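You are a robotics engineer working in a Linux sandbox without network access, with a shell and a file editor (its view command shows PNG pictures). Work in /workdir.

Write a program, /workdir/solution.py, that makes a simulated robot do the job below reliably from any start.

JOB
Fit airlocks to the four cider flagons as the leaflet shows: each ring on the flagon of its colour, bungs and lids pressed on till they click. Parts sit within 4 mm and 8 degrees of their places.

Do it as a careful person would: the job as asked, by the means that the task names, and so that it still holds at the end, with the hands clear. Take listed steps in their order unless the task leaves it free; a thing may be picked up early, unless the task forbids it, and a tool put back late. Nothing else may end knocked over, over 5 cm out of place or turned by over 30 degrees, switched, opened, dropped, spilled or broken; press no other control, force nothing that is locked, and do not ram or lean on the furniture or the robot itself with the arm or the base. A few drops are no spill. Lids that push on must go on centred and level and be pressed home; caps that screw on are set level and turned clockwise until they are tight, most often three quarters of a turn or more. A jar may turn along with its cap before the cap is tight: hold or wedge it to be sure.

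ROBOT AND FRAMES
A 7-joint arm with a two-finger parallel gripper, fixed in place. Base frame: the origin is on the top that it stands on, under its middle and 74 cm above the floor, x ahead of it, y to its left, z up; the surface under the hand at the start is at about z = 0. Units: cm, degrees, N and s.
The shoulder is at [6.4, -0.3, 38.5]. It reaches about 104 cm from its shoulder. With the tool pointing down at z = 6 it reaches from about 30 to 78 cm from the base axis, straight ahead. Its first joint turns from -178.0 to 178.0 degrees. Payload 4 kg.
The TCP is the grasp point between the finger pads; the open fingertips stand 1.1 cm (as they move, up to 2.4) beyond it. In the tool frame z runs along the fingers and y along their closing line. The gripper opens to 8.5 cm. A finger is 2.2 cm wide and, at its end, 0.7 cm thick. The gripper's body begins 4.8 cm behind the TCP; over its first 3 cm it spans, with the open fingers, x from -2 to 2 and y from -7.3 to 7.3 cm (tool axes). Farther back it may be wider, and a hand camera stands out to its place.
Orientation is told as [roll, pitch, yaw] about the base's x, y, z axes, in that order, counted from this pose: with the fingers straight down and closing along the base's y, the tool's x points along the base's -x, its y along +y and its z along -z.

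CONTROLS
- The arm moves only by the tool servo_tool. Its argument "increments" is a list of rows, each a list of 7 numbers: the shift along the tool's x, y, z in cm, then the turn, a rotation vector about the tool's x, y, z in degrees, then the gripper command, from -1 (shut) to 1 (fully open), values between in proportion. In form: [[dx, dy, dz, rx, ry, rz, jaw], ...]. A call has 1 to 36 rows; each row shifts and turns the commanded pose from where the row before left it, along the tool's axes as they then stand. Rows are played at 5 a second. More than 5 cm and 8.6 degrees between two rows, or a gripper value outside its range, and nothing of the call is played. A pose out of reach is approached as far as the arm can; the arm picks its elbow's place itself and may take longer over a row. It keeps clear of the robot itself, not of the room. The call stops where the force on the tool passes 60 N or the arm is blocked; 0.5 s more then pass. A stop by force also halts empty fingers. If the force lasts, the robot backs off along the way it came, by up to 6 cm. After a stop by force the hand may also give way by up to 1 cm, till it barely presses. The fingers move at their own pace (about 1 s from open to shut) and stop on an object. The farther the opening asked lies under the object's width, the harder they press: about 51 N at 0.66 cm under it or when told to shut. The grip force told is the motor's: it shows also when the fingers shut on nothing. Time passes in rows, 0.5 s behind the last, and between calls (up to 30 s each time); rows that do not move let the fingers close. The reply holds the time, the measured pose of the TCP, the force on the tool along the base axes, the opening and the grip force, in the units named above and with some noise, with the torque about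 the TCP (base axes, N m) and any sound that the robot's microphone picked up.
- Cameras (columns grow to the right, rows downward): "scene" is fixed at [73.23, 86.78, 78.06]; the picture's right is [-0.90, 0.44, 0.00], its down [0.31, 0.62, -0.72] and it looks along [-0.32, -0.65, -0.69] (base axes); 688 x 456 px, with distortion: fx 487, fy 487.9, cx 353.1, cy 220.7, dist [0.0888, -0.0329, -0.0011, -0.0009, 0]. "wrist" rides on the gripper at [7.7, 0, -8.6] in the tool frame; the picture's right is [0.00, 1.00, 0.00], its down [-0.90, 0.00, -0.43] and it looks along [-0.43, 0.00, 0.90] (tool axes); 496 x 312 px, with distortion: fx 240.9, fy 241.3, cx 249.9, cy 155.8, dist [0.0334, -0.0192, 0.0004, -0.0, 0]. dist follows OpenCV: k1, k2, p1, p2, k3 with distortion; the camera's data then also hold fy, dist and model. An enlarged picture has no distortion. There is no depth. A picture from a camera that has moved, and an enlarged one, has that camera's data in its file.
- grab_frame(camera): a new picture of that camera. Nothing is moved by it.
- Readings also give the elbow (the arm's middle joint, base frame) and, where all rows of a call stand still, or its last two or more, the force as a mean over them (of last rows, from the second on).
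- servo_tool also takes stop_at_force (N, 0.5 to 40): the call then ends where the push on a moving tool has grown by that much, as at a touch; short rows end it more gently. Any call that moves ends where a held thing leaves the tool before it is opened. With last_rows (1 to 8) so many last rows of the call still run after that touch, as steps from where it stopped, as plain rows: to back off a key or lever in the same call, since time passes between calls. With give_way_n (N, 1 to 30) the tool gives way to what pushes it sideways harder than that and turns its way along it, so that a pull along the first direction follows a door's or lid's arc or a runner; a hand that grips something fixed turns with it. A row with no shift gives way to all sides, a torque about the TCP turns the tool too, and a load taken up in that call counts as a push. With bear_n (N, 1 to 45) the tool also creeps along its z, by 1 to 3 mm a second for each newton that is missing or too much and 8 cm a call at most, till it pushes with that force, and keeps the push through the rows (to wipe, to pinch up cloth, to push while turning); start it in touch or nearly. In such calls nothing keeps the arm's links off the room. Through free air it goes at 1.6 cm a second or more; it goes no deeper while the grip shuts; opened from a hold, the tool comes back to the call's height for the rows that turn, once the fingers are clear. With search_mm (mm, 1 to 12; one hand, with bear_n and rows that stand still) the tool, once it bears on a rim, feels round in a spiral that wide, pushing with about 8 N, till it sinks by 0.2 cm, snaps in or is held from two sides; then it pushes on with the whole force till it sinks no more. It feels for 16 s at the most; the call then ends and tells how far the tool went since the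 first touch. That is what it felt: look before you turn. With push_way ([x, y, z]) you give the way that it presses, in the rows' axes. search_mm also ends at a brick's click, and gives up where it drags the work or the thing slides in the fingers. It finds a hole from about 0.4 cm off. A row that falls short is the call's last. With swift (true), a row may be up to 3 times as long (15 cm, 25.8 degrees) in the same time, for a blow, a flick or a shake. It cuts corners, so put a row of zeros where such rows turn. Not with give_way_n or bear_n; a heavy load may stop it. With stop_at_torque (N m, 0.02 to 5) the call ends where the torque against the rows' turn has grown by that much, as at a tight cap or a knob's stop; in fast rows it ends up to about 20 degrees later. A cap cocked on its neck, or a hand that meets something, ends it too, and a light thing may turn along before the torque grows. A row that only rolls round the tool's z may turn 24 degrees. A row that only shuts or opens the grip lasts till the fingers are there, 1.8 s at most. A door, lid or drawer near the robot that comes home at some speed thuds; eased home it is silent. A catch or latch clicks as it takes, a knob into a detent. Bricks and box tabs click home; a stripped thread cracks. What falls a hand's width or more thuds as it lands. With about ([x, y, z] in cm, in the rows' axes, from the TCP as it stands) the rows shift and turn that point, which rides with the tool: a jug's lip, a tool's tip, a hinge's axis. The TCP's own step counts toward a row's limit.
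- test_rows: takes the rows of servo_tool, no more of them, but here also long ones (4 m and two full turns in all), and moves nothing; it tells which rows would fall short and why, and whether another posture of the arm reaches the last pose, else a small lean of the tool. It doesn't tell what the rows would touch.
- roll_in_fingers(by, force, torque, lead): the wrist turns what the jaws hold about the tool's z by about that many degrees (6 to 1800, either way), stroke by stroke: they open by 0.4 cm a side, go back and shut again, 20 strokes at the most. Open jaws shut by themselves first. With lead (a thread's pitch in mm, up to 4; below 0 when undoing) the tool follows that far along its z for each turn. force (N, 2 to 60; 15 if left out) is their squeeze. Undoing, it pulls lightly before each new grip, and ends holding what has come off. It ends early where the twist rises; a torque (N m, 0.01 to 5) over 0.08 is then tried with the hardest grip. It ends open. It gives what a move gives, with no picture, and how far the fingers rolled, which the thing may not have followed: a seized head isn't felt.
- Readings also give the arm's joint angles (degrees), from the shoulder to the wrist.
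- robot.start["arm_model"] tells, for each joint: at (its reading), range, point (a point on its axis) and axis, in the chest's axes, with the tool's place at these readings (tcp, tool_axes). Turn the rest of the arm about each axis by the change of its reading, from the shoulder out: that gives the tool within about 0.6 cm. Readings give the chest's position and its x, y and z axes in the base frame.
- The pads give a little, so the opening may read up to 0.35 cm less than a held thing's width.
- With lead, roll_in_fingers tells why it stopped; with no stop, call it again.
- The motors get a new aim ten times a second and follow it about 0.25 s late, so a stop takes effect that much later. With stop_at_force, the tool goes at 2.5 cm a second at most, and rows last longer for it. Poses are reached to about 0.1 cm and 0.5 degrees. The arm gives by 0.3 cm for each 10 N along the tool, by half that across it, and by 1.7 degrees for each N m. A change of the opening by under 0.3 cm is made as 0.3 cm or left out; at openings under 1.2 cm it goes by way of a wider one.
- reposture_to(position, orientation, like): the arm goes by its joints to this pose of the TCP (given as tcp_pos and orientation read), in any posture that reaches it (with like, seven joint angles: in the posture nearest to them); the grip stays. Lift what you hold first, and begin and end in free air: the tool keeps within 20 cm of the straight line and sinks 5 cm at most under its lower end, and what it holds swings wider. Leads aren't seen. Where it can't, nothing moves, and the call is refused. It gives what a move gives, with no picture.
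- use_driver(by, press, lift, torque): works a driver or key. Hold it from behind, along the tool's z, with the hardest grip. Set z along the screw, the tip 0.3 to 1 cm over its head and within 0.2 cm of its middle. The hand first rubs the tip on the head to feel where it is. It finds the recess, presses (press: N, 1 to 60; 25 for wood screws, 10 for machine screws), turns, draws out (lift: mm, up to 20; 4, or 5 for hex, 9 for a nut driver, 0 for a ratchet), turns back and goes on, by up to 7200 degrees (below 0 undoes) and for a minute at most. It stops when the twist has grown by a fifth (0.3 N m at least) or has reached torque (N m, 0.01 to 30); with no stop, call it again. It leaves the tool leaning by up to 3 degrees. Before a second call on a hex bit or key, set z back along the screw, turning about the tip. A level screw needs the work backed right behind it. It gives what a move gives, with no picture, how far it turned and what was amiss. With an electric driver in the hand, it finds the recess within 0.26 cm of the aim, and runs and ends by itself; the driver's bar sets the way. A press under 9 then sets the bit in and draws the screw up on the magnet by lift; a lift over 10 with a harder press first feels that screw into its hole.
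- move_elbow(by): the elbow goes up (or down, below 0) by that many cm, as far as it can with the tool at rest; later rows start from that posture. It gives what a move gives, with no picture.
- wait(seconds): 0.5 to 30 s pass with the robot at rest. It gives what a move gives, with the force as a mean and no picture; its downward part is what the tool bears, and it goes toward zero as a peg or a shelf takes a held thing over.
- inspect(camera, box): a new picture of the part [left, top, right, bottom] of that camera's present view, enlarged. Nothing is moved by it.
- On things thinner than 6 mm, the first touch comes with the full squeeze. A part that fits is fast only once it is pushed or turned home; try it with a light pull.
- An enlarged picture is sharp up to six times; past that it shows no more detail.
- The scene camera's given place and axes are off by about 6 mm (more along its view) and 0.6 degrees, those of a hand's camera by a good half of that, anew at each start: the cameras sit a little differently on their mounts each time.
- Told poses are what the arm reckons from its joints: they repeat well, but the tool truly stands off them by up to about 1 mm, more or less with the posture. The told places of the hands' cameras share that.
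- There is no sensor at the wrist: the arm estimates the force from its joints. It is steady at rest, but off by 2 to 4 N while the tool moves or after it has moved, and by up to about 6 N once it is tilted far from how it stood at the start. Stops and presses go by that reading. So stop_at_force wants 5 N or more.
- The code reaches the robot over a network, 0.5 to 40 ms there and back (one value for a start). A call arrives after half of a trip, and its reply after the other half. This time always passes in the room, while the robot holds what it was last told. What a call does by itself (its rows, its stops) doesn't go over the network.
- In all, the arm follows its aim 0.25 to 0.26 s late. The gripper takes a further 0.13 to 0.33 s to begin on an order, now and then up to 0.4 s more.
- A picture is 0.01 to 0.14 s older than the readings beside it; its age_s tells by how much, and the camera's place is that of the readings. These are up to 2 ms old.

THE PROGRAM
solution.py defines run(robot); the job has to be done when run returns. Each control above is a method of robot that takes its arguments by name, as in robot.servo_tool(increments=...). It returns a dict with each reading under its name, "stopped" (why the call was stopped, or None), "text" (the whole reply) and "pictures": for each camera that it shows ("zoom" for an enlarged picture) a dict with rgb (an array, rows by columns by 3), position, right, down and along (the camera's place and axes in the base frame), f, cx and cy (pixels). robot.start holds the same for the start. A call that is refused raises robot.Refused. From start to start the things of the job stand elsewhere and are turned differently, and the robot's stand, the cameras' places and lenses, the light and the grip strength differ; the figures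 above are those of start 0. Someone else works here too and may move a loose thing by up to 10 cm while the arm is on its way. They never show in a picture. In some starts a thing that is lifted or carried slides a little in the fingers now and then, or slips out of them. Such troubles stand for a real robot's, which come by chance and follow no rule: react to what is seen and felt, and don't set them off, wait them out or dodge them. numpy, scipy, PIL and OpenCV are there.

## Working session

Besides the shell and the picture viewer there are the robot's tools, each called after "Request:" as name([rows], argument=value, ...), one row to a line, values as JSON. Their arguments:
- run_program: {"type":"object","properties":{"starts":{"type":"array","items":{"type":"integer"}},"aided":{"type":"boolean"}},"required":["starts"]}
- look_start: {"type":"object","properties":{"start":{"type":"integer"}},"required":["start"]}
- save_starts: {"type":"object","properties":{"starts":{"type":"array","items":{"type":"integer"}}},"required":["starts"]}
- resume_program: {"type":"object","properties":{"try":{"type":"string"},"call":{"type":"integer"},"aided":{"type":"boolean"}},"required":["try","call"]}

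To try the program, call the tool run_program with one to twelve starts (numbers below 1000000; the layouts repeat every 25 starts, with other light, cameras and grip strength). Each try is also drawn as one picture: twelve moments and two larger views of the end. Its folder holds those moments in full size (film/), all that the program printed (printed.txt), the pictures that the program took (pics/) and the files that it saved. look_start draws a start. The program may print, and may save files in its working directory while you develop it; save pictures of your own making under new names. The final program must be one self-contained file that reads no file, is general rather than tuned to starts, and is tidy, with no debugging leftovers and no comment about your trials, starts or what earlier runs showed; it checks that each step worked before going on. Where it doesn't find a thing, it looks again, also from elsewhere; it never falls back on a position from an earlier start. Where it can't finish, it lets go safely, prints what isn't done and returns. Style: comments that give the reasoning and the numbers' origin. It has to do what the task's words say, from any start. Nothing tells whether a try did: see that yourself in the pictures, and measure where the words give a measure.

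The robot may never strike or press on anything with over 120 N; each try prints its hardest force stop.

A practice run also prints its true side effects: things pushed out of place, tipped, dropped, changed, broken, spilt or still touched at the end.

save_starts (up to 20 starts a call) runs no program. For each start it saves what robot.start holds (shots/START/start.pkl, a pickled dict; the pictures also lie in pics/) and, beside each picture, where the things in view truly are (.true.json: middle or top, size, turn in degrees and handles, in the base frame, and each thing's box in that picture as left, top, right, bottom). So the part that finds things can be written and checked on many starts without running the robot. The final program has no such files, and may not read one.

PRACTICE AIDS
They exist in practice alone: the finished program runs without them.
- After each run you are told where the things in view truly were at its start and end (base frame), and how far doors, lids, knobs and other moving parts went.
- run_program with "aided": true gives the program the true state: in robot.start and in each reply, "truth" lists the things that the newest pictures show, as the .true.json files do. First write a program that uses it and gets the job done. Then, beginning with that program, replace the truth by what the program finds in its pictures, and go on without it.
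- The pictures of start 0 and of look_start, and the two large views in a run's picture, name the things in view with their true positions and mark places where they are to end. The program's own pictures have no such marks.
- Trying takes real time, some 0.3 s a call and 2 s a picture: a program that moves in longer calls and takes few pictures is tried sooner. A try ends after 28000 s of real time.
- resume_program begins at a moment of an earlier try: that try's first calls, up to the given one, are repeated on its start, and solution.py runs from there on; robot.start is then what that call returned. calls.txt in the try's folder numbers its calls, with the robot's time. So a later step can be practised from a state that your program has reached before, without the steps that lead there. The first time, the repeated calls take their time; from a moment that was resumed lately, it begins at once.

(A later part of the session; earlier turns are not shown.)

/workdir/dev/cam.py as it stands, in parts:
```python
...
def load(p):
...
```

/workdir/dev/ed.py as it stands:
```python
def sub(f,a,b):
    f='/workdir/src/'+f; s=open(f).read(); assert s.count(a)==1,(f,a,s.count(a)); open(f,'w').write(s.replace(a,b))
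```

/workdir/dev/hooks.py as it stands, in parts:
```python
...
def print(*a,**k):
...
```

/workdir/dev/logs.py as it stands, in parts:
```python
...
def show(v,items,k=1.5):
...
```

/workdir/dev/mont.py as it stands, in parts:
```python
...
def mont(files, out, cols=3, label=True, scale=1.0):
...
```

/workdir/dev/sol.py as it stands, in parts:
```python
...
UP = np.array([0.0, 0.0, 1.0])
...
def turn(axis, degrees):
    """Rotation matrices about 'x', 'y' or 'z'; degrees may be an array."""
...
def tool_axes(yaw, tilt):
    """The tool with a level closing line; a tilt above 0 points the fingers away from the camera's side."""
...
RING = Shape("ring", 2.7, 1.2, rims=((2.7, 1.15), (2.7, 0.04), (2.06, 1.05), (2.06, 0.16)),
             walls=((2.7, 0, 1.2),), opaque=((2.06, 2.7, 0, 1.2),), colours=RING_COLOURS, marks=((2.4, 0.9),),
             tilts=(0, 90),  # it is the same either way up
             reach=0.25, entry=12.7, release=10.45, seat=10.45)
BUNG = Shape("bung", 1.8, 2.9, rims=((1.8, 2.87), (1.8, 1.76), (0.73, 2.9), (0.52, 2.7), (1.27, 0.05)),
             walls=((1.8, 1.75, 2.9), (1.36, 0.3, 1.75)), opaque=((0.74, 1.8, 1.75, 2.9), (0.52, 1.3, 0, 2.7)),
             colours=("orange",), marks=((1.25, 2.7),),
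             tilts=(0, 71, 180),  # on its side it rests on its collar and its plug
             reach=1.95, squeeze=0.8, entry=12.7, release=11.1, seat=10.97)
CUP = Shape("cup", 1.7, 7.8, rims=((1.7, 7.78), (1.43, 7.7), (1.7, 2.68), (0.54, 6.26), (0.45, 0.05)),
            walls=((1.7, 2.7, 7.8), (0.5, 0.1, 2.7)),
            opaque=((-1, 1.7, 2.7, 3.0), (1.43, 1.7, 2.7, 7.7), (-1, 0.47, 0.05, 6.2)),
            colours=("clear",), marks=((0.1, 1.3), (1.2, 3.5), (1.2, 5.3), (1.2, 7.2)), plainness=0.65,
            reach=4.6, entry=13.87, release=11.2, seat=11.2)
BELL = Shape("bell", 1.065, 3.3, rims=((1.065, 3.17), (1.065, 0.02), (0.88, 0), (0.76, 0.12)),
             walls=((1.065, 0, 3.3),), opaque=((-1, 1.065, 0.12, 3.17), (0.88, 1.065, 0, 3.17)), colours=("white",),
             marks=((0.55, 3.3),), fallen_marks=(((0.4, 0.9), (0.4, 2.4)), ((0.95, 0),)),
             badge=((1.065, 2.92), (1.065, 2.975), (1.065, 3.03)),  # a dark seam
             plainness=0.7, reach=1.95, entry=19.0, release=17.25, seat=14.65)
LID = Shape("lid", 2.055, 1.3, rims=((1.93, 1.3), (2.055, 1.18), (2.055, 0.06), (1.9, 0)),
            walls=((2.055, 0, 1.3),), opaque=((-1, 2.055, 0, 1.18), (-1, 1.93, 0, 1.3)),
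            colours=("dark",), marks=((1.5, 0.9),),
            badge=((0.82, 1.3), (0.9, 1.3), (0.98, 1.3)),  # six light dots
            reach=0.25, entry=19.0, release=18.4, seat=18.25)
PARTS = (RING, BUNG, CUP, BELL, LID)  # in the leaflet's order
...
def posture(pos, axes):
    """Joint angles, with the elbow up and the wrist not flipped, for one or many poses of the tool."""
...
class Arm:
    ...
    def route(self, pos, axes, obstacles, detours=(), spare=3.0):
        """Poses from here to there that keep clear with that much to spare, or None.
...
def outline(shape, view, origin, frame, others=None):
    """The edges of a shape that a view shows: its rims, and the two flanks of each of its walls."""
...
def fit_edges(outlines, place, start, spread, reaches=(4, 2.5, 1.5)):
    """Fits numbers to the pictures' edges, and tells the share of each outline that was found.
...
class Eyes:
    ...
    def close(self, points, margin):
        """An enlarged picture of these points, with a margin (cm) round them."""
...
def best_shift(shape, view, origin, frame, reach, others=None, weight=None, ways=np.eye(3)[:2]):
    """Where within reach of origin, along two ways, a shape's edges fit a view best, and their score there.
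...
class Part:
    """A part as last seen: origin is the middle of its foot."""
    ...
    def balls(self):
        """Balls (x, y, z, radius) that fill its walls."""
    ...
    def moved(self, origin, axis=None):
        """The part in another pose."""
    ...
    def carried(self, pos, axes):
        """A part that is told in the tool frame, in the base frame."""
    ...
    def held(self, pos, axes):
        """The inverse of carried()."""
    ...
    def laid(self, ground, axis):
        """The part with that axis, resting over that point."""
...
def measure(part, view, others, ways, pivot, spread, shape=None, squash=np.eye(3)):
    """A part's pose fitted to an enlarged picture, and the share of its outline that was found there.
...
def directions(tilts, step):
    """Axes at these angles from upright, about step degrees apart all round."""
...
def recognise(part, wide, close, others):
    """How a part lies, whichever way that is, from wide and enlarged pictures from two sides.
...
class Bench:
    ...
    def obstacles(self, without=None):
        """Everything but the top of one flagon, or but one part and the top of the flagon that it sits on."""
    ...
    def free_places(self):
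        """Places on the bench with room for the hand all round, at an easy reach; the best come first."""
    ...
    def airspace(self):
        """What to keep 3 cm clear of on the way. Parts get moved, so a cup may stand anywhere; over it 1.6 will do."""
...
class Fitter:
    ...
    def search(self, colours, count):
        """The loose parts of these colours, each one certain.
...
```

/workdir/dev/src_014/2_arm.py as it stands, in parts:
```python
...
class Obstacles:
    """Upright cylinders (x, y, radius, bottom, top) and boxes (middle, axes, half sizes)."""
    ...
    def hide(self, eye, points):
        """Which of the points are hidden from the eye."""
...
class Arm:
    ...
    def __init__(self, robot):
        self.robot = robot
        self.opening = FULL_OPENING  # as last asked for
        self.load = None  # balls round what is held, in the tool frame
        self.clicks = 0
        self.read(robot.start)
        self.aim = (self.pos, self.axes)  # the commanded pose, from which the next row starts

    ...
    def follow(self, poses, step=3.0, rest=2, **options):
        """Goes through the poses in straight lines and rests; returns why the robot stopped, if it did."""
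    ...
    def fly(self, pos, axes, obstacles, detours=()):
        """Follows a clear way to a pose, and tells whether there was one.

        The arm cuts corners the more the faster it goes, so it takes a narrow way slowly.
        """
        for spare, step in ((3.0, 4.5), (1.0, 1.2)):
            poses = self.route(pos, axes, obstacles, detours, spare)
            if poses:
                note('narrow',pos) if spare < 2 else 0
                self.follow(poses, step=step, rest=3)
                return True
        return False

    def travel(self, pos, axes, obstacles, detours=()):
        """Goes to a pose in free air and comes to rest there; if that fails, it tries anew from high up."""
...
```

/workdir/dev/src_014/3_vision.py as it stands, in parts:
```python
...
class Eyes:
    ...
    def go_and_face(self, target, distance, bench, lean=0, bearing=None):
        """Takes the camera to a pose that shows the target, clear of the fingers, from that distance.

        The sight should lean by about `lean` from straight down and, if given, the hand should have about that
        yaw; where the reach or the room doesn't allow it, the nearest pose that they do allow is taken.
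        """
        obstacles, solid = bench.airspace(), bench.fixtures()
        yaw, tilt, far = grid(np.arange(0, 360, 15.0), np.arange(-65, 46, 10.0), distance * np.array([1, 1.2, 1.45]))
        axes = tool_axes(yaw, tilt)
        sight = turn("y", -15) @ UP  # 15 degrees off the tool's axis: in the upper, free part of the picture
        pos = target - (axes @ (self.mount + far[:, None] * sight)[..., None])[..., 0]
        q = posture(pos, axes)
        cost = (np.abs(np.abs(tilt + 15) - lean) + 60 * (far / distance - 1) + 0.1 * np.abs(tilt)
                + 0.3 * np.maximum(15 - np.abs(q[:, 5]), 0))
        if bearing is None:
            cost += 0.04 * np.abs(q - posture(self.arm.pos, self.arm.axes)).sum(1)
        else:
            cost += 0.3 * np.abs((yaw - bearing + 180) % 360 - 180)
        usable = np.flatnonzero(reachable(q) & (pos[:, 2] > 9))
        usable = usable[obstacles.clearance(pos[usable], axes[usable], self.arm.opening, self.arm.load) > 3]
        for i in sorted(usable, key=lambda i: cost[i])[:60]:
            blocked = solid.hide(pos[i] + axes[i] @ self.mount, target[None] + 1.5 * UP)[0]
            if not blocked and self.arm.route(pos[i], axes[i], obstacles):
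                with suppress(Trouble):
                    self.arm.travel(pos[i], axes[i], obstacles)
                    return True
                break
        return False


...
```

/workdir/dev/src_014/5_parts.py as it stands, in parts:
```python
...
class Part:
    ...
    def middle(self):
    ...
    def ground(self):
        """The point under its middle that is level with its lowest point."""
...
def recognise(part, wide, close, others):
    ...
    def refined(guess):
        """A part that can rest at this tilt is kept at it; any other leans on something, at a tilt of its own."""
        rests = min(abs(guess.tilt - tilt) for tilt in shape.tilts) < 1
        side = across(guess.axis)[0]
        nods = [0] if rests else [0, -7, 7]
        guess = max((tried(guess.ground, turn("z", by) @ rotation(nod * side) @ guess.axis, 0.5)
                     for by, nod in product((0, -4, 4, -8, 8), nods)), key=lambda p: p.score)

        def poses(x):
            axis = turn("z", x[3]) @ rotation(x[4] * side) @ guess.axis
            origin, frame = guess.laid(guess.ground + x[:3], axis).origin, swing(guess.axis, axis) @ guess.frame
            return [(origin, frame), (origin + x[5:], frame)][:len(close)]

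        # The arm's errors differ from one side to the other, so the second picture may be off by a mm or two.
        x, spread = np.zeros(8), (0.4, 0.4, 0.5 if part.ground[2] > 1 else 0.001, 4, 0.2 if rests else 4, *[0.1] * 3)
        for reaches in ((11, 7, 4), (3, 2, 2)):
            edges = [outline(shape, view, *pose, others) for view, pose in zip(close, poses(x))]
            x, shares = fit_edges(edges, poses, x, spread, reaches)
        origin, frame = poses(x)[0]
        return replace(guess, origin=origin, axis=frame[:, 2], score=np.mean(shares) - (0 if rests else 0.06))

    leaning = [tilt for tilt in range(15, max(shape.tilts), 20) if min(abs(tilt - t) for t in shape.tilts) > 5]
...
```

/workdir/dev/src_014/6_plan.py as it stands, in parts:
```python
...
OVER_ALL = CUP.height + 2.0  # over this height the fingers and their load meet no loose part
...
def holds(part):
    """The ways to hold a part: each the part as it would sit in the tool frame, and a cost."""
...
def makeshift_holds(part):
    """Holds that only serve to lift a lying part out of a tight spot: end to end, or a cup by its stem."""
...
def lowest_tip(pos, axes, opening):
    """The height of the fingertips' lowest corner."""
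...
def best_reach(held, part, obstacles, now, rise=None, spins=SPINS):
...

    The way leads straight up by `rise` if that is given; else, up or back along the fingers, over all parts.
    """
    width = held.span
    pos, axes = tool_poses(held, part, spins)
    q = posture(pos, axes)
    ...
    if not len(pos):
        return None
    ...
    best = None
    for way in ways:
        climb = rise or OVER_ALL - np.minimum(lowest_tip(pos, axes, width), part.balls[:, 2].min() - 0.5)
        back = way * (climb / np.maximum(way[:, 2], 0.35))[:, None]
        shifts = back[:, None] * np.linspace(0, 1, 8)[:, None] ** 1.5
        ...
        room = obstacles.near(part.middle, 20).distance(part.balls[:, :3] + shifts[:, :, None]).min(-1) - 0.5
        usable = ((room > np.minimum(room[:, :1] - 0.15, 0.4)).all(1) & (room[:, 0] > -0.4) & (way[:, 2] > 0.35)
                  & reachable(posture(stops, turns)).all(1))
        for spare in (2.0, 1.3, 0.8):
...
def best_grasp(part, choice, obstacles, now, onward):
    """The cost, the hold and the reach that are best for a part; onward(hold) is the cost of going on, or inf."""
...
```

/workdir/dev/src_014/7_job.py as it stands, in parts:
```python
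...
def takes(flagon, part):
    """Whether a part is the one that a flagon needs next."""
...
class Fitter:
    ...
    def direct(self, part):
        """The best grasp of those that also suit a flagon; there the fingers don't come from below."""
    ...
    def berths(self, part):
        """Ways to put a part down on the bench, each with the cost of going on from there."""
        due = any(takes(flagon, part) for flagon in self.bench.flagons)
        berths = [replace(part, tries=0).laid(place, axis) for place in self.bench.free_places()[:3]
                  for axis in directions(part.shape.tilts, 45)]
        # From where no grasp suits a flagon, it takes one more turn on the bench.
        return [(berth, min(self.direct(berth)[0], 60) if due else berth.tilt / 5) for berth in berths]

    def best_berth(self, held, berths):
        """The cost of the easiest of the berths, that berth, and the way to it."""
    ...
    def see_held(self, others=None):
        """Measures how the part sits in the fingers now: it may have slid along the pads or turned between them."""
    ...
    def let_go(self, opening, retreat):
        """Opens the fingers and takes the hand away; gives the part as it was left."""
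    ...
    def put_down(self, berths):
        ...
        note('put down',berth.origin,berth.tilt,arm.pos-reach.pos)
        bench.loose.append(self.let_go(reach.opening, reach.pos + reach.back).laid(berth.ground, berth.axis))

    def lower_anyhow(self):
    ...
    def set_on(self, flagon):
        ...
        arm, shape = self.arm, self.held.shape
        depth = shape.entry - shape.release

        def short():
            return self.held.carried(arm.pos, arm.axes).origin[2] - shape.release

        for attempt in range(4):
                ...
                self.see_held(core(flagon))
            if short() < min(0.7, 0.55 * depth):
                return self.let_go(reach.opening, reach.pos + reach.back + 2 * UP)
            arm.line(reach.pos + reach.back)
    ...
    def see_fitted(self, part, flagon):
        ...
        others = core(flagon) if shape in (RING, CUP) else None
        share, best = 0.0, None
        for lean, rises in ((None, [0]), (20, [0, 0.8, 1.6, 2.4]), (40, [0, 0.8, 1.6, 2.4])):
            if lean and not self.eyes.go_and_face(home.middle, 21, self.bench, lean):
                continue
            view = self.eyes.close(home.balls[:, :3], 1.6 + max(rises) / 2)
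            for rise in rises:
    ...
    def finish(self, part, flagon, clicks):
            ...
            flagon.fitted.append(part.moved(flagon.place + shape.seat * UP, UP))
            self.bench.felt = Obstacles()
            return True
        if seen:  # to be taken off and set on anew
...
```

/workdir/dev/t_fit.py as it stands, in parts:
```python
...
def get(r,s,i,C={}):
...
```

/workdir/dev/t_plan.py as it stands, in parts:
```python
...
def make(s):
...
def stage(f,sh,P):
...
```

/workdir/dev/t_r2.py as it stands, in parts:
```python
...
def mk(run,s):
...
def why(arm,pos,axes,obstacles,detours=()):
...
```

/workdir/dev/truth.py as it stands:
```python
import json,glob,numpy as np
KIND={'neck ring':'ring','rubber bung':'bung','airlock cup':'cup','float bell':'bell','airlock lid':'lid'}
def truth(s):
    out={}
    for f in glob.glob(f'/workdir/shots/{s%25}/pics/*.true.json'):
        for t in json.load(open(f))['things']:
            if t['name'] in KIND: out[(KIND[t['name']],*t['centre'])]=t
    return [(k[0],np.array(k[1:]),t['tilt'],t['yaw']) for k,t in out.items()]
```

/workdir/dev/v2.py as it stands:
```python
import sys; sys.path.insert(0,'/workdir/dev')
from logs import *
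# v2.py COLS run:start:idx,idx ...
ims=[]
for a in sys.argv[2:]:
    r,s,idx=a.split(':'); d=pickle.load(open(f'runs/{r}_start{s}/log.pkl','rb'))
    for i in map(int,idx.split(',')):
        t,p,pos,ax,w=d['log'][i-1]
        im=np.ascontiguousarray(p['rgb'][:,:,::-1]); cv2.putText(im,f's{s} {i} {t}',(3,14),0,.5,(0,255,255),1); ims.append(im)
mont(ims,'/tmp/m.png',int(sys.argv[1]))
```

```bash
cd /workdir && sed -n 235,242p runs/014_start62/dev.txt | cut -c1-170; python3 dev/v2.py 3 014:62:202,203,204,219 014:56:150,157 014:59:138,140
```

```text
[1505|200] plan bell [46.8  19.85  1.08] 89.56 0.74 12.52
[1512|202] hover bell [46.47 18.23  1.06] [-0.01 -0.    0.  ] [0.2  0.98 0.01] 0.67 -0.23 -1.13
[1523|202] grip None [ 1.  0. -0.] [-0.12  0.26  0.11] 2.08 20.8 [-1.3 -0.8 -0.4]
[1538|203] held bell [-0.38  0.12  1.24] 11.26 0.52 2.08
[1538|203] held bell [ 0.34  0.15 -0.13] 3.74 0.52 2.08
[1546|203] down None [ 0.04  0.01 -0.05] [-0.8  0.8 -3.6] 2.08 3
[1549|204] fitted bell 0.0
[1549|204] TROUBLE the bell isn't home [33.31 -4.06 28.71] []
```

View /tmp/m.png

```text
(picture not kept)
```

```bash
cd /workdir && for f in runs/013_start*/dev.txt runs/014_start*/dev.txt; do awk -v f=$(basename $(dirname $f)) '/held lid/{h=$0} /down /{ if (h!="") {d=$0; sub(/.*held lid/,"",h); sub(/.* down /,"",d); print substr(f,10), h, "|", d; h=""} }' $f; done | awk '{print}' | tr -s ' ' | sed 's/\[ /[/g' > /tmp/l.txt; wc -l /tmp/l.txt; grep -c stop /tmp/l.txt; grep stop /tmp/l.txt | awk -F'|' '{split($2,a,"]"); n=split(a[1],b," "); if (b[n]>0.12) print}' | cut -c1-110
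```

```text
104 /tmp/l.txt
51
25 [-0.07 0.1 -0.05] 0.09 0.82 4.04 | stop [0.01 0.05 0.51] [-2.3 0.6 -1.2] 4.04 5
25 [-0.05 0.12 -0.06] 0.15 0.78 4.08 | stop [-0.03 0.01 0.46] [-0.7 -0.2 -0.4] 4.08 7
26 [0.09 -0.05 -0.04] 0.21 0.88 4.09 | stop [0.03 0.04 0.49] [-2.3 0.5 0.5] 4.09 6
26 [-0.05 0. -0. ] 0.21 0.9 4.09 | stop [0.14 0.03 0.47] [-1.6 0.9 0.7] 4.09 6
26 [0.04 -0.04 -0.05] 0.16 0.89 4.09 | stop [0.07 -0.02 0.49] [-0.8 -2.7 2. ] 4.09 7
26 [-0.03 -0.04 -0.01] 1.6 0.86 4.09 | stop [0.13 0.04 0.28] [-1.5 1.1 1.4] 4.09 7
27 [0.05 -0.04 -0.02] 0.1 0.86 4.05 | stop [0.03 0. 0.49] [-0.3 -0.5 -2.6] 4.05 5
28 [-0.02 0.11 -0.03] 0.07 0.86 4.08 | stop [0.15 -0.02 0.41] [-1.5 0.5 0.2] 4.08 6
29 [-0.05 0.12 -0.05] 0.15 0.82 4.08 | stop [0.12 0.01 0.23] [2.3 2.7 2.4] 4.08 5
31 [0.02 -0.04 -0.37] 0.15 0.88 4.05 | stop [0. 0.06 0.54] [0.1 0.2 0.7] 4.05 7
32 [0. -0.06 -0.07] 0.16 0.95 4.05 | stop [0.06 -0.04 0.51] [-0.8 0.6 -1.3] 4.05 5
33 [-0.05 0.13 -0.11] 0.14 0.91 4.08 | stop [0.1 -0. 0.17] [-2.1 1.1 2.7] 4.03 4
35 [0.02 0.01 -0.1 ] 0.11 0.94 4.03 | stop [-0. 0.03 0.47] [-0.6 -2.6 2. ] 4.09 7
35 [-0.12 -0.04 -0.04] 5.35 0.93 4.09 | stop [0.08 0.01 0.47] [-1.8 -2.4 0.7] 4.09 7
37 [-0.12 0.1 -0.02] 0.19 0.76 4.07 | stop [0.11 -0.05 0.42] [1.9 0.8 -1.4] 4.07 5
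37 [-0.09 0.09 0.03] 0.2 0.82 4.07 | stop [0.02 0.04 0.43] [1.4 1.6 -1.5] 4.07 7
37 [-0.05 0.03 0.01] 0.8 0.79 4.07 | stop [-0.01 -0.01 0.35] [1.7 1.8 -2.1] 4.07 7
53 [0.01 0.05 -0.04] 0.09 0.86 4.09 | stop [0.05 0.01 0.52] [0.3 0.9 -0.8] 4.09 4
53 [-0.04 -0.01 -0.03] 1.22 0.86 4.09 | stop [0.08 -0.01 0.24] [0.3 0.4 1. ] 4.09 4
56 [-0.03 0.11 -0.08] 0.09 0.88 4.03 | stop [0.01 -0.04 0.53] [3. -1.7 0.8] 4.03 4
56 [-0.12 -0.04 0. ] 5.59 0.87 4.03 | stop [0.08 -0.01 0.22] [1.2 -0.2 2.7] 4.09 4
56 [-0.04 0.1 -0.08] 0.03 0.85 4.03 | stop [0.1 -0.06 0.3 ] [1.7 -0.3 3.4] 4.03 6
56 [-0.01 0.1 -0.07] 0.08 0.85 4.09 | stop [0.04 -0.04 0.4 ] [3.5 -2.3 2.6] 4.09 6
56 [-0.07 -0.02 0.01] 6.97 0.8 4.09 | stop [0.08 -0.02 0.4 ] [2.7 -0.3 2. ] 4.09 6
58 [0.04 -0.07 0.01] 0.03 0.91 4.08 | stop [0.06 0.03 0.42] [-0.3 -1.2 -0.1] 4.08 4
58 [-0.07 0.09 -0.01] 0.14 0.86 4.08 | stop [0.05 -0. 0.46] [0.6 -0.7 0.9] 4.08 5
58 [-0.01 0.01 0.02] 0.13 0.88 4.08 | stop [0.03 0.05 0.47] [-0.3 -0.7 2. ] 4.08 5
59 [-0.05 0.06 -0.09] 0.13 0.76 4.09 | stop [-0.01 0.05 0.53] [1.4 1.3 0.1] 4.09 4
62 [-0.01 0.11 -0.1 ] 0.16 0.85 4.05 | stop [0.04 -0.06 0.45] [-1.3 0.5 -0.5] 4.05 4
62 [-0.11 -0.03 -0.06] 8.43 0.76 4.05 | stop [0.02 0.07 0.48] [-1.5 -0.6 -0.6] 4.05 4
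```

```bash
cd /workdir
python3 - <<'E'
import re,numpy as np
np.set_printoptions(precision=2,suppress=True)
A=[]
for l in open('/tmp/l.txt'):
    v=[list(map(float,x.split())) for x in re.findall(r'\[([^\]]*)\]',l)]
    A.append(v[0]+v[1]+['stop' in l])
A=np.array(A,float)
bad=A[:,5]>.15
for n,m in (('rim',bad),('ok',~bad)): print(n,m.sum(),'held',A[m,:3].mean(0),A[m,:3].std(0),'pos',A[m,3:6].mean(0),A[m,3:6].std(0))
print(np.sort(A[:,5]))
E
cat dev/t_acc.py; sed -n 1,30p dev/t_rec2.py
```

```text
rim 33 held [-0.01  0.03 -0.04] [0.1  0.07 0.08] pos [2.53 1.24 0.51] [10.05  6.66  0.41]
ok 71 held [-0.02  0.03 -0.05] [0.08 0.07 0.1 ] pos [ 0.02  0.   -0.01] [0.04 0.03 0.05]
[-0.13 -0.11 -0.1  -0.09 -0.09 -0.09 -0.08 -0.08 -0.08 -0.07 -0.07 -0.07
 -0.07 -0.07 -0.06 -0.06 -0.06 -0.05 -0.05 -0.04 -0.04 -0.04 -0.03 -0.03
 -0.03 -0.03 -0.03 -0.03 -0.02 -0.02 -0.02 -0.02 -0.02 -0.02 -0.01 -0.01
 -0.01 -0.01 -0.01 -0.   -0.   -0.   -0.    0.01  0.01  0.01  0.01  0.01
  0.02  0.02  0.02  0.02  0.02  0.02  0.03  0.03  0.03  0.03  0.04  0.04
  0.04  0.04  0.04  0.04  0.04  0.05  0.06  0.07  0.08  0.08  0.09  0.17
  0.17  0.22  0.23  0.24  0.28  0.3   0.35  0.4   0.4   0.41  0.42  0.42
  0.43  0.45  0.46  0.46  0.47  0.47  0.47  0.47  0.48  0.49  0.49  0.49
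  0.51  0.51  0.52  0.53  0.53  0.54  2.06  2.06]
import sys,glob,re; sys.path.insert(0,'/workdir/dev')
from logs import *
from truth import KIND
import collections
np.set_printoptions(precision=2)
SH={p.name:p for p in PARTS}; R=collections.defaultdict(list)
for f in sorted(glob.glob(f'runs/{sys.argv[1]}_start*/log.pkl')):
    d=pickle.load(open(f,'rb')); T=dict(d['truth']); s=f.split('/')[1][9:]
    lines={(int(m[1]),m[2]):l for l in open(f.replace('log.pkl','dev.txt')) for m in [re.match(r'\[\d+\|(\d+)\] (\w+)',l)] if m}
    for tag,i,(prior,seen) in d['data']:
        if seen[0]=='neck' or not T.get(i): continue
        sh=SH[seen[0]]; m=seen[2]+seen[3]*sh.height/2; m0=prior[2]+prior[3]*sh.height/2
        ts=[x for x in T[i] if KIND[x['name']]==sh.name]
        if not ts: continue
        x=min(ts,key=lambda x:np.linalg.norm(m-x['centre'])); ax=d['log'][i-1][3]
        side=unit(np.cross(ax[:,1],UP)); B=np.c_[side,np.cross(UP,side),UP]
        e=(m-x['centre'])@B
        if np.linalg.norm(e)>3: continue
        R[(tag,sh.name)].append(e)
        tilt=angle_between(seen[3],UP)
        if np.linalg.norm(e)>float(sys.argv[2]) or abs(tilt-x['tilt'])>3: print(s,i,tag,sh.name,e,'tilt',round(tilt,1),x['tilt'],'slant',round(angle_between(ax[:,2],-UP)),lines[(i,tag)][-12:].strip())
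for k in sorted(R): print(k,len(R[k]),np.mean(R[k],0),np.std(R[k],0))
import sys; sys.path.insert(0,'/workdir/dev')
from t_fit import *
from multiprocessing import Pool
import re,glob
SH={s.name:s for s in PARTS}
cases=[]
for f in sorted(glob.glob('runs/012_start*/dev.txt')):
    s=int(re.search(r'start(\d+)',f)[1])
    for l in open(f):
        m=re.match(r'\[\d+\|(\d+)\] examine (?:(\w+) )?(ring|bung|cup|bell|lid) \[(.*?)\] (\S+) (\S+) -> \[(.*?)\] (\S+) (\S+)(.*)',l)
        if m and m[3] in sys.argv[1:] and float(m[9])>.3: cases.append((s,int(m[1]),m[3],m[2],np.array(m[4].split(),float),m[8],m[9],m[10]))

def one(c):
    s,i,n,col,mid,t0,s0,rest=c; sh=SH[n]; d=None
    V=[get('012',s,k) for k in range(i-3,i+1)]
    if [('dist' in v.picture) for v in V]!=[True,False,True,False] and [v.focal[0]<300 for v in V]!=[True,False,True,False]: return None
    t=time.time(); p=recognise(Part(sh,col or sh.colours[0],mid*[1,1,0],UP),V[::2],V[1::2],None)
    print(s,i,n,'was',t0,s0,'now',p.middle,round(p.tilt),round(p.score,2),rest,round(time.time()-t,1),flush=True)
    return cv2.resize(show(V[3],[(sh,p.origin,p.frame)],1),None,fx=.5,fy=.5,interpolation=cv2.INTER_AREA)
if __name__=='__main__':
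    mont([x for x in Pool(2).map(one,cases) if x is not None],'/tmp/m.png',7)
```

```bash
cd /workdir && cat dev/t_fit.py | head -20; grep -n "def show" -A12 dev/logs.py; cat > /tmp/a.py <<'E'
import sys; sys.path.insert(0,'/workdir/dev')
from t_fit import *
V=[get('014',53,k) for k in range(19,23)]
p=recognise(Part(RING,'red',np.array([26.58,-19.45,0]),UP),V[::2],V[1::2],None); print(p.middle,p.tilt,p.score)
ims=[]
for v in V[1::2]:
    q=Part(RING,'red',np.array([26.6,-19.4,0]),UP)
    for zs in (0.001,0.5):
        seen,share=measure(q,v,None,np.eye(3),q.middle,(0.7,0.7,zs,0.01,0.01)); print(zs,seen.origin,share)
    ims.append(show(v,[(RING,seen.origin,seen.frame)],2))
mont(ims,'/tmp/m.png',2)
d=pickle.load(open('runs/014_start53/log.pkl','rb')); print(d['error'],[x['centre'] for x in dict(d['truth'])[20]])
E
OMP_NUM_THREADS=1 python3 /tmp/a.py; grep -h "examine.*ring" runs/01[34]_start*/dev.txt | sed 's/.*->//' | cut -c1-80; grep -h "hover.*ring" runs/01[34]_start*/dev.txt | awk '{print $NF}' | sort -n | head -12 | tr '\n' ' '
```

```text
import sys; sys.path.insert(0,'/workdir/dev')
from logs import *
def get(r,s,i,C={}):
    if (r,s) not in C: C[r,s]=pickle.load(open(f'runs/{r}_start{s}/log.pkl','rb'))
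    d=C[r,s]; t,p,pos,ax,w=d['log'][i-1]
    return View(p,d['bench']['wrist'],d['error'],finger_shade(pos,ax,w))
def profile(v,part,curves):
    "edge strength along the visible side of circles (r,z)"
    out=[]
    for r,z in curves:
        sh=replace(part.shape,rims=((r,z),),walls=())
        o=outline(sh,v,part.origin,part.frame)
        out.append(o.score(part.origin,part.frame,np.zeros((1,3)),1.0)[0] if len(o.points)>10 else 0)
    return np.array(out)
if __name__=='__main__':
    ims=[]
    for s,i in ((3,179),(3,182),(9,171),(12,137),(12,142),(30,194)):
        v=get('011',s,i); c=v.on_level(v.size/2,1.2)[0]; best=(0,None)
        sh=replace(BELL,rims=((1.065,3.15),(1.065,.05),(.92,3.3),(1.065,3.0),(.8,0.)),opaque=((-1,1.065,0.01,3.17),(-1,.92,0.01,3.3)))
        T=[]
9:def show(v,items,k=1.5):
10-    im=cv2.resize(v.rgb.astype(np.uint8)[:,:,::-1].copy(),None,fx=k,fy=k,interpolation=cv2.INTER_CUBIC)
11-    for sh,o,f in items:
12-        ol=outline(sh,v,o,f)
13-        for u in (ol.pixels(o,f)[0]+.5)*k-.5: cv2.circle(im,tuple(np.round(u*16).astype(int)),6,(0,255,0),-1,cv2.LINE_AA,4)
14-    return im
[ 26.672 -19.243   0.8  ] 5.146171555827692 0.4614161276817322
0.001 [ 26.759 -19.147   0.   ] 0.7777777910232544
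0.5 [ 26.76  -19.153   0.085] 0.7735042572021484
0.001 [ 26.812 -18.978   0.   ] 0.8557459712028503
0.5 [ 26.767 -19.065   0.101] 0.818644106388092
[ 0.111  0.102  0.486 -0.12  -0.093  0.204] [[26.8, -19.2, 0.6], [64.8, 8.4, 3.9], [66.9, 43.8, 1.7], [35.7, 15.8, 0.6], [54.1, 40.0, 3.9], [41.2, 24.8, 1.7], [30.7, -30.8, 0.6], [67.7, 33.8, 1.7], [55.2, 28.7, 1.7], [57.6, 0.1, 0.6], [47.4, 29.7, 3.9], [50.0, -4.3, 1.7], [66.4, 50.1, 1.5], [54.6, -8.2, 0.7], [68.8, -2.5, 1.5], [27.4, -4.3, 0.7]]
 [64.53  4.58  0.65] 0.06 0.97 TRUE ring 17.69 0
 [38.19 27.49  0.83] 5.73 0.61 TRUE ring 0.33 0
 [31.77 20.6   0.6 ] 0.01 0.86 TRUE ring 0.24 0
 [68.81 50.97  0.6 ] 0.07 0.82 TRUE ring 0.13 0
 [39.47 24.48  0.6 ] 0.31 0.88 TRUE ring 0.18 0
 [ 19.4  -17.08   0.6 ] 0.21 0.9 TRUE ring 0.1 0
 [ 36.35 -23.52   0.6 ] 0.33 0.85 TRUE ring 0.05 0
 [44.84 24.77  0.6 ] 0.06 0.75 TRUE ring 0.05 0
 [ 30.16 -34.11   0.6 ] 0.07 0.88 TRUE ring 0.14 0
 [50.59  1.11  2.06] 89.91 0.83 TRUE ring 25.67 0
 [ 26.6  -19.37   0.77] 4.6 0.43 TRUE ring 0.31 0
 [ 26.71 -19.3    1.24] 14.97 0.46 TRUE ring 0.65 0
 [ 40.14 -14.55   1.39] 18.44 0.84 TRUE ring 0.17 19
 [ 43.02 -15.19   0.6 ] 0.02 0.68 TRUE ring 0.1 0
 [ 38.11 -20.78   0.6 ] 0.21 0.87 TRUE ring 0.13 0
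 [45.73  0.46  0.6 ] 0.23 0.84 TRUE ring 0.08 0
 [ 44.07 -24.84   0.6 ] 0.11 0.83 TRUE ring 0.14 0
 [ 42.51 -19.66   1.18] 13.55 0.85 TRUE ring 0.05 14
 [37.25 26.86  0.6 ] 0.13 0.77 TRUE ring 0.07 0
 [ 41.83 -15.36   0.6 ] 0.69 0.77 TRUE ring 0.05 0
 [ 36.69 -22.17   0.6 ] 0.0 0.78 TRUE ring 0.19 0
 [ 30.51 -21.32   0.6 ] 0.17 0.4 TRUE ring 0.43 0
 [ 30.72 -20.99   0.6 ] 0.14 0.88 TRUE ring 0.15 0
 [ 45.19 -12.93   0.6 ] 0.18 0.81 TRUE ring 0.16 0
 [49.94 -1.57  0.6 ] 0.14 0.77
 [ 8.86 11.63  0.6 ] 0.09 0.56 TRUE ring 0.09 180
 [ 8.8  11.67  0.6 ] 0.17 0.92 TRUE ring 0.1 180
 [ 9.74 12.83  2.73] 70.51 0.51 TRUE ring 2.55 180
 [ 8.71 11.63  0.6 ] 0.25 0.97 TRUE ring 0.2 180
 [ 9.38 12.13  0.6 ] 0.13 0.4 TRUE ring 0.65 180
0.56 0.59 0.68 0.73 0.78 0.8 0.8 0.8 0.81 0.82 0.83 0.83 
```

```bash
cd /workdir && python3 - <<'E'
import sys; sys.path.insert(0,'dev')
from ed import sub
sub('5_parts.py','''        x, spread = np.zeros(8), (0.4, 0.4, 0.5 if part.ground[2] > 1 else 0.001, 4, 0.2 if rests else 4, *[0.1] * 3)
        for reaches in ((11, 7, 4), (3, 2, 2)):
            edges = [outline(shape, view, *pose, others) for view, pose in zip(close, poses(x))]
            x, shares = fit_edges(edges, poses, x, spread, reaches)
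        origin, frame = poses(x)[0]
        return replace(guess, origin=origin, axis=frame[:, 2], score=np.mean(shares) - (0 if rests else 0.06))
''','''        spread = (0.4, 0.4, 0.5 if part.ground[2] > 1 else 0.001, 4, 0.2 if rests else 4, *[0.1] * 3)
        first = best_shift(shape, close[0], guess.origin, guess.frame, 0.5, others)[0]
        second = best_shift(shape, close[-1], first, guess.frame, 0.3, others)[0]
        fits = []
        for x, coarse in ((np.zeros(8), (11, 7, 4)), (np.r_[first - guess.origin, 0, 0, second - first], (5, 3))):
            for reaches in (coarse, (3, 2, 2)):
                edges = [outline(shape, view, *pose, others) for view, pose in zip(close, poses(x))]
                x, shares = fit_edges(edges, poses, x, spread, reaches)
            fits.append((np.mean(shares), *poses(x)[0]))
        share, origin, frame = max(fits, key=lambda f: f[0])
        return replace(guess, origin=origin, axis=frame[:, 2], score=share - (0 if rests else 0.06))
''')
E
dev/build.sh dev/hooks.py; cat > dev/t_rec3.py <<'E'
import sys; sys.path.insert(0,'/workdir/dev')
from t_fit import *
from multiprocessing import Pool
import re,glob
SH={s.name:s for s in PARTS}
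cases=[]
for f in sorted(glob.glob('runs/01[34]_start*/dev.txt')):
    r,s=re.search(r'(\d+)_start(\d+)',f).groups(); seen=set()
    for l in open(f):
        m=re.match(r'\[\d+\|(\d+)\] examine (?:(\w+) )?(ring|bung|cup|bell|lid) \[(.*?)\] (\S+) (\S+) -> \[(.*?)\] (\S+) (\S+)(.*)',l)
        if m and m[3] in sys.argv[1:]:
            mid=np.array(m[4].split(),float); k=(m[3],*(mid/2).round())
            if k in seen and float(m[9])>.62: continue
            seen.add(k); cases.append((r,int(s),int(m[1]),m[3],m[2],mid,float(m[8]),float(m[9]),m[10]))
def one(c):
    r,s,i,n,col,mid,t0,s0,rest=c; sh=SH[n]
    V=[get(r,s,k) for k in range(i-3,i+1)]
    if [v.focal[0]<300 for v in V]!=[True,False,True,False]: return None
    t=time.time(); p=recognise(Part(sh,col or sh.colours[0],mid*[1,1,0],UP),V[::2],V[1::2],None)
    if abs(p.tilt-t0)>3 or abs(p.score-s0)>.08 or p.score<.62: print(s,i,n,'was',round(t0),s0,'now',p.middle.round(1),round(p.tilt),round(p.score,2),rest,round(time.time()-t,1),flush=True)
    return p.score-s0
if __name__=='__main__':
    o=[x for x in Pool(2).map(one,cases,1) if x is not None]; print(len(o),np.mean(o))
E
OMP_NUM_THREADS=1 timeout 570 python3 dev/t_rec3.py ring bung cup bell lid 2>&1 | grep -v "^rec" | tail -50
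```

```text
27 98 bell was 90 0.19 now [ 76.1 -27.5   1.1] 90 0.36  TRUE cup 2.86 0 5.3
29 22 ring was 6 0.61 now [38.2 27.5  0.6] 0 0.85  TRUE ring 0.33 0 4.5
34 127 lid was 180 0.51 now [52.7 -6.9  0.7] 180 0.87  TRUE lid 0.47 180 5.5
52 121 bell was 53 0.16 now [ 44.4 -16.3   1.7] 59 0.16  TRUE bell 9.45 0 5.3
52 162 lid was 179 0.54 now [ 13.8 -30.6   0.7] 180 0.91  TRUE lid 5.28 0 5.5
53 22 ring was 5 0.43 now [ 26.8 -19.1   0.6] 1 0.81  TRUE ring 0.31 0 4.6
53 54 ring was 15 0.46 now [ 26.8 -19.2   0.6] 0 0.83  TRUE ring 0.65 0 4.6
55 119 bell was 0 0.27 now [84.4  4.   1.7] 0 0.27  TRUE cup 2.32 0 5.4
56 106 bell was 90 0.22 now [72.7 39.9  1.1] 90 0.29  TRUE cup 2.86 0 5.1
59 84 bell was 90 0.27 now [54.   8.2  1.1] 90 0.27  TRUE cup 2.87 0 4.6
60 133 bung was 180 0.61 now [37.4 27.4  1.5] 180 0.61  4.0
60 141 bung was 180 0.6 now [26.2 21.6  1.5] 180 0.61  TRUE bung 0.05 180 4.1
61 28 ring was 0 0.4 now [ 30.7 -21.1   0.6] 0 0.84  TRUE ring 0.43 0 3.5
61 145 lid was 87 0.25 now [ 50.  -34.2   2.1] 89 0.22  TRUE lid 25.39 0 4.2
62 53 ring was 0 0.56 now [11.8 11.   2.8] 79 0.4  TRUE ring 0.09 180 3.0
62 57 ring was 0 0.92 now [ 8.8 11.7  0.6] 0 0.58  TRUE ring 0.1 180 3.3
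62 61 ring was 71 0.51 now [ 8.8 11.7  0.6] 0 0.57  TRUE ring 2.55 180 3.3
62 69 ring was 0 0.4 now [ 8.8 11.7  0.6] 0 0.76  TRUE ring 0.65 180 3.4
62 168 bell was 0 0.29 now [77.   2.8  1.7] 0 0.32  TRUE cup 2.31 0 4.0
114 0.022320402156104115
```

```bash
cd /workdir && cat > /tmp/a.py <<'E'
import sys; sys.path.insert(0,'/workdir/dev')
from t_r2 import *
d,bench=mk('014',62); f,P=make(0); f.bench=bench
for fl in bench.flagons: fl.fitted=[Part(sh,'red',fl.place+sh.seat*UP,UP) for sh in PARTS[:3]]
arm=f.arm; _,_,arm.pos,arm.axes,arm.width=d['log'][203]; arm.load=None; arm.opening=arm.width
print(arm.pos,posture(arm.pos,arm.axes),[x.place for x in bench.flagons])
air=bench.airspace()
for yaw in (150,180,240):
    pos,axes=np.array([38.,-5,32]),tool_axes(yaw,0)
    print(arm.route(pos,axes,air) is None); why(arm,pos,axes,air)
E
OMP_NUM_THREADS=1 python3 /tmp/a.py;  sed -n 242,244p runs/014_start62/dev.txt | cut -c1-170; sed -n 287,290p runs/014_start62/dev.txt | cut -c1-170
```

```text
[33.31 -4.06 28.71] [ 62.444  62.55    0.    139.223  59.348  78.49  161.391] [array([ 27.38 , -12.108,   0.   ]), array([33.946, -5.289,  0.   ]), array([40.659,  1.228,  0.   ]), array([47.302,  7.893,  0.   ])]
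False
ends [ 7.514 10.721] [ 62.  63.   0. 139.  59.  78. 161.] [ -9.   8.  -0. 115.  -0.  57. -21.]
34 sag 6.8 worst 2.6 11 [25.6 -8.2 29.8]
34 sag 6.8 worst 2.6 11 [25.6 -8.2 29.8]
34 sag 6.8 worst 2.6 11 [25.6 -8.2 29.8]
34 sag 6.8 worst 2.6 11 [25.6 -8.2 29.8]
44 sag 4.7 worst 0.95 11 [36.2 -9.2 27.5]
47 sag 6.1 worst 4.51 0 [33.3 -4.1 28.7]
59 sag 5.7 worst 4.51 0 [33.3 -4.1 28.7]
False
ends [ 7.514 10.899] [ 62.  63.   0. 139.  59.  78. 161.] [ -9.   8.  -0. 115.  -0.  57.   9.]
34 sag 6.8 worst 2.75 11 [25.6 -8.2 29.8]
34 sag 6.8 worst 2.75 11 [25.6 -8.2 29.8]
34 sag 6.8 worst 2.75 11 [25.6 -8.2 29.8]
34 sag 6.8 worst 2.75 11 [25.6 -8.2 29.8]
39 sag 4.7 worst 0.95 11 [36.2 -9.2 27.5]
46 sag 6.1 worst 4.51 0 [33.3 -4.1 28.7]
59 sag 5.7 worst 4.51 0 [33.3 -4.1 28.7]
False
ends [ 7.514 10.687] [ 62.  63.   0. 139.  59.  78. 161.] [ -9.   8.  -0. 115.  -0.  57.  69.]
34 sag 6.8 worst 3.36 13 [24.9 -7.8 30. ]
34 sag 6.8 worst 3.36 13 [24.9 -7.8 30. ]
34 sag 6.8 worst 3.36 13 [24.9 -7.8 30. ]
34 sag 6.8 worst 3.36 13 [24.9 -7.8 30. ]
36 sag 4.7 worst 0.95 11 [36.2 -9.2 27.5]
46 sag 6.1 worst 4.51 0 [33.3 -4.1 28.7]
59 sag 5.7 worst 4.51 0 [33.3 -4.1 28.7]
[1549|204] TROUBLE the bell isn't home [33.31 -4.06 28.71] []
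[1567|208] rec [(0, 0.99, [0.0, -1.1]), (180, 0.47, [0.0, 1.0])]
[1567|208] examine bell [ 46.37 -14.81   1.65] 0.0 1.31 -> [ 46.43 -14.84   1.65] 0.19 0.99 TRUE bell 0.08 0
[1755|234] held bell [0.04 0.07 0.02] 0.16 0.79 2.08
[1764|234] put down [ 25.88 -35.98   0.  ] 0.0 [0.09 0.17 0.35]
[1768|235] fitted bell 0.0
[1780|239] rec [(0, 0.99, [0.0, -0.6]), (180, 0.48, [0.0, 0.2])]
```

```bash
cd /workdir && python3 - <<'E'
import sys; sys.path.insert(0,'dev')
from ed import sub
# A, E
sub('6_plan.py','''    The way leads straight up by `rise` if that is given; else, up or back along the fingers, over all parts.
    """
    width = held.span
''','''    The way leads straight up by `rise` if that is given, and up off the flagon for a part that sits on one; else
    up or back along the fingers, over all parts.
    """
    width, shape = held.span, part.shape
    # The place of a part on a flagon has to be free. A loose part is where it is, and may lean on other things.
    overlap = 0.4 if rise else 1.2
    if not rise and part.middle[2] > OVER_ALL:
        rise = max(shape.entry - part.ground[2], 0) + 4.5
''')
sub('6_plan.py','''        usable = ((room > np.minimum(room[:, :1] - 0.15, 0.4)).all(1) & (room[:, 0] > -0.4) & (way[:, 2] > 0.35)
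''','''        usable = ((room > np.minimum(room[:, :1] - 0.15, 0.4)).all(1) & (room[:, 0] > -overlap) & (way[:, 2] > 0.35)
''')
sub('6_plan.py','''        climb = rise or OVER_ALL - np.minimum(lowest_tip(pos, axes, width), part.balls[:, 2].min() - 0.5)
''','''        climb = rise or np.maximum(OVER_ALL - np.minimum(lowest_tip(pos, axes, width), part.ground[2]), 4.5)
''')
# C
sub('2_arm.py','''        self.clicks = 0
''','''        self.clicks = 0
        self.wary = False  # whether the hand has met something where the air seemed free
''')
sub('2_arm.py','''        The arm cuts corners the more the faster it goes, so it takes a narrow way slowly.
        """''','''        The arm cuts corners the more the faster it goes, so it takes a narrow way slowly. Once it has met
        something, it feels its way; 15 N is well over what the force reading drifts by.
        """''')
sub('2_arm.py','''                self.follow(poses, step=step, rest=3)
''','''                care = {"stop_at_force": 15} if self.wary else {}
                self.wary |= bool(self.follow(poses, step=step, rest=3, **care))
''')
sub('7_job.py','''            self.bench.felt = Obstacles()
            return True''','''            self.bench.felt, self.arm.wary = Obstacles(), False
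            return True''')
# D
sub('7_job.py','''        due = any(takes(flagon, part) for flagon in self.bench.flagons)
        berths = [replace(part, tries=0).laid(place, axis) for place in self.bench.free_places()[:3]
                  for axis in directions(part.shape.tilts, 45)]
        # From where no grasp suits a flagon, it takes one more turn on the bench.
        return [(berth, min(self.direct(berth)[0], 60) if due else berth.tilt / 5) for berth in berths]
''','''        due, found = any(takes(flagon, part) for flagon in self.bench.flagons), []
        for place, axis in product(self.bench.free_places()[:3], directions({*part.shape.tilts, 90}, 45)):
            berth = replace(part, tries=0).laid(place, axis)
            # From where no grasp suits a flagon, it takes one more turn on the bench, or two if it is upside down.
            cost = min(self.direct(berth)[0], 30 + berth.tilt / 3) if due else berth.tilt / 5
            # Where the fingers would reach the bench first, they let go just over it.
            found += [(berth, cost), (berth.laid(place + 0.4 * UP, axis), cost + 4)]
        return found
''')
sub('7_job.py','''        bench.loose.append(self.let_go(reach.opening, reach.pos + reach.back).laid(berth.ground, berth.axis))
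''','''        part = self.let_go(reach.opening, reach.pos + reach.back)
        bench.loose.append(part.laid(berth.ground * [1, 1, 0], berth.axis))
''')
# F
sub('7_job.py','''        share, best = 0.0, None
        for lean, rises in ((None, [0]), (20, [0, 0.8, 1.6, 2.4]), (40, [0, 0.8, 1.6, 2.4])):
            if lean and not self.eyes.go_and_face(home.middle, 21, self.bench, lean):
                continue
''','''        top = flagon.place + max(shape.entry, shape.seat + shape.height) * UP
        share, best = 0.0, None
        for lean, rises in ((None, [0]), (15, [0, 0.8, 1.6, 2.4]), (35, [0, 0.8, 1.6, 2.4])):
            if lean and not self.eyes.go_and_face(top, 19, self.bench, lean):
                continue
''')
sub('3_vision.py','''        for i in sorted(usable, key=lambda i: cost[i])[:60]:
            blocked = solid.hide(pos[i] + axes[i] @ self.mount, target[None] + 1.5 * UP)[0]
            if not blocked and self.arm.route(pos[i], axes[i], obstacles):
                with suppress(Trouble):
                    self.arm.travel(pos[i], axes[i], obstacles)
                    return True
                break
        return False
''','''        usable = [i for i in sorted(usable, key=lambda i: cost[i])[:120]
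                  if not solid.hide(pos[i] + axes[i] @ self.mount, target[None] + 1.5 * UP)[0]]
        if usable:
            i = next((i for i in usable[:20] if self.arm.route(pos[i], axes[i], obstacles)), usable[0])
            with suppress(Trouble):
                self.arm.travel(pos[i], axes[i], obstacles)
                return True
        return False
''')
# G
sub('7_job.py','''        def short():
            return self.held.carried(arm.pos, arm.axes).origin[2] - shape.release
''','''        slack = 0.33 if shape in (BELL, LID) else 0.7  # short of the release by more than this, it isn't in

        def short():
            return self.held.carried(arm.pos, arm.axes).origin[2] - shape.release
''')
sub('7_job.py','''        depth = shape.entry - shape.release

        slack''','''        depth = shape.entry - shape.release
        slack''')
sub('7_job.py','''            if short() < min(0.7, 0.55 * depth):
                return''','''            elif shape is LID and 0.12 < short() < slack:  # with one side caught on the rim, it turns between the pads
                self.see_held()
            if short() < slack and (shape is not LID or self.held.carried(arm.pos, arm.axes).tilt < 4):
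                return''')
E
dev/build.sh dev/hooks.py; cat > dev/t_up.py <<'E'
import sys; sys.path.insert(0,'/workdir/dev')
from t_plan import *
rng=np.random.default_rng(0)
for s in map(int,sys.argv[1:]):
    f,P=make(s); f.bench.dismissed=[]; f.bench.felt=Obstacles()
    for sh in (BUNG,CUP,BELL,LID):
        stage(f,sh,P); c=f.bench.free_places()[1]
        p=Part(sh,'red',np.zeros(3),UP).laid(c,-UP); f.bench.loose.append(p); fl=f.bench.flagons[2]; fl.fitted=fl.fitted[:-1]
        t=time.time(); b=f.berths(p); t1=time.time()-t
        cost,h,r=best_grasp(p,holds(p)+makeshift_holds(p),f.bench.obstacles(p),f.now,lambda h:f.best_berth(h,b)[0])
        if h is None: print(s,sh.name,'NONE'); continue
        c1,be,_=f.best_berth(h,b); c2,be2,_=f.best_berth(h.moved(h.origin+[.15,0,-.33]),b)
        print(s,sh.name,round(cost),h.axis,'->',round(be.tilt),be.ground[2].round(1),'slid ->',be2 and (round(be2.tilt),be2.ground[2].round(1)),round(t1),round(time.time()-t),flush=True)
    # parts askew on a flagon
    for sh,z,t in ((RING,11.6,15),(BUNG,11.9,10),(CUP,12.5,3),(LID,18.6,12),(BELL,17.95,5)):
        stage(f,sh,P); fl=f.bench.flagons[1]; fl.fitted=fl.fitted[:-1]; fl.colour='red'
        p=Part(sh,'red',fl.place+z*UP,turn('z',rng.uniform(0,360))@turn('y',t)@UP); f.bench.loose.append(p)
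        cost,h,r=f.direct(p); print(s,'askew',sh.name,round(cost,1),r and (r.pos.round(1),r.back.round(1)),flush=True)
E
export OMP_NUM_THREADS=1; (timeout 550 python3 dev/t_up.py 0 2 > /tmp/r1.txt 2>&1 &  timeout 550 python3 dev/t_up.py 5 7 > /tmp/r2.txt 2>&1; wait); cat /tmp/r1.txt /tmp/r2.txt | sed 's/np.float64//g; s/array//g'
```

```text
0 bung 35 [0.707 0.    0.707] -> 90 0.0 slid -> (90, (0.4)) 11 14
0 cup 33 [0.793 0.    0.609] -> 90 0.0 slid -> (90, (0.4)) 8 10
0 bell 38 [0.707 0.    0.707] -> 90 0.0 slid -> (90, (0.4)) 4 9
0 lid 34 [0.707 0.    0.707] -> 90 0.0 slid -> (90, (0.0)) 3 5
0 askew ring inf None
0 askew bung inf None
0 askew cup inf None
0 askew lid inf None
0 askew bell inf None
2 bung 37 [0.707 0.    0.707] -> 90 0.0 slid -> (90, (0.4)) 10 12
2 cup 33 [0.793 0.    0.609] -> 90 0.0 slid -> (90, (0.4)) 6 7
2 bell 38 [0.707 0.    0.707] -> 90 0.0 slid -> (90, (0.4)) 3 5
2 lid 34 [0.707 0.    0.707] -> 90 0.0 slid -> (90, (0.0)) 3 4
2 askew ring inf None
2 askew bung inf None
2 askew cup inf None
2 askew lid inf None
2 askew bell inf None
5 bung 36 [0.707 0.    0.707] -> 90 0.0 slid -> (90, (0.4)) 11 14
5 cup 33 [0.793 0.    0.609] -> 90 0.0 slid -> (90, (0.4)) 7 9
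5 bell 38 [0.707 0.    0.707] -> 90 0.0 slid -> (90, (0.4)) 5 8
5 lid 34 [0.707 0.    0.707] -> 90 0.0 slid -> (90, (0.0)) 3 5
5 askew ring inf None
5 askew bung inf None
5 askew cup inf None
5 askew lid inf None
5 askew bell inf None
7 bung 36 [0.707 0.    0.707] -> 90 0.0 slid -> (90, (0.4)) 12 16
7 cup 33 [0.793 0.    0.609] -> 90 0.0 slid -> (90, (0.4)) 9 11
7 bell 39 [0.707 0.    0.707] -> 90 0.0 slid -> (90, (0.4)) 3 7
7 lid 35 [0.707 0.    0.707] -> 90 0.0 slid -> (90, (0.0)) 4 6
7 askew ring inf None
7 askew bung inf None
7 askew cup inf None
7 askew lid inf None
7 askew bell inf None
```

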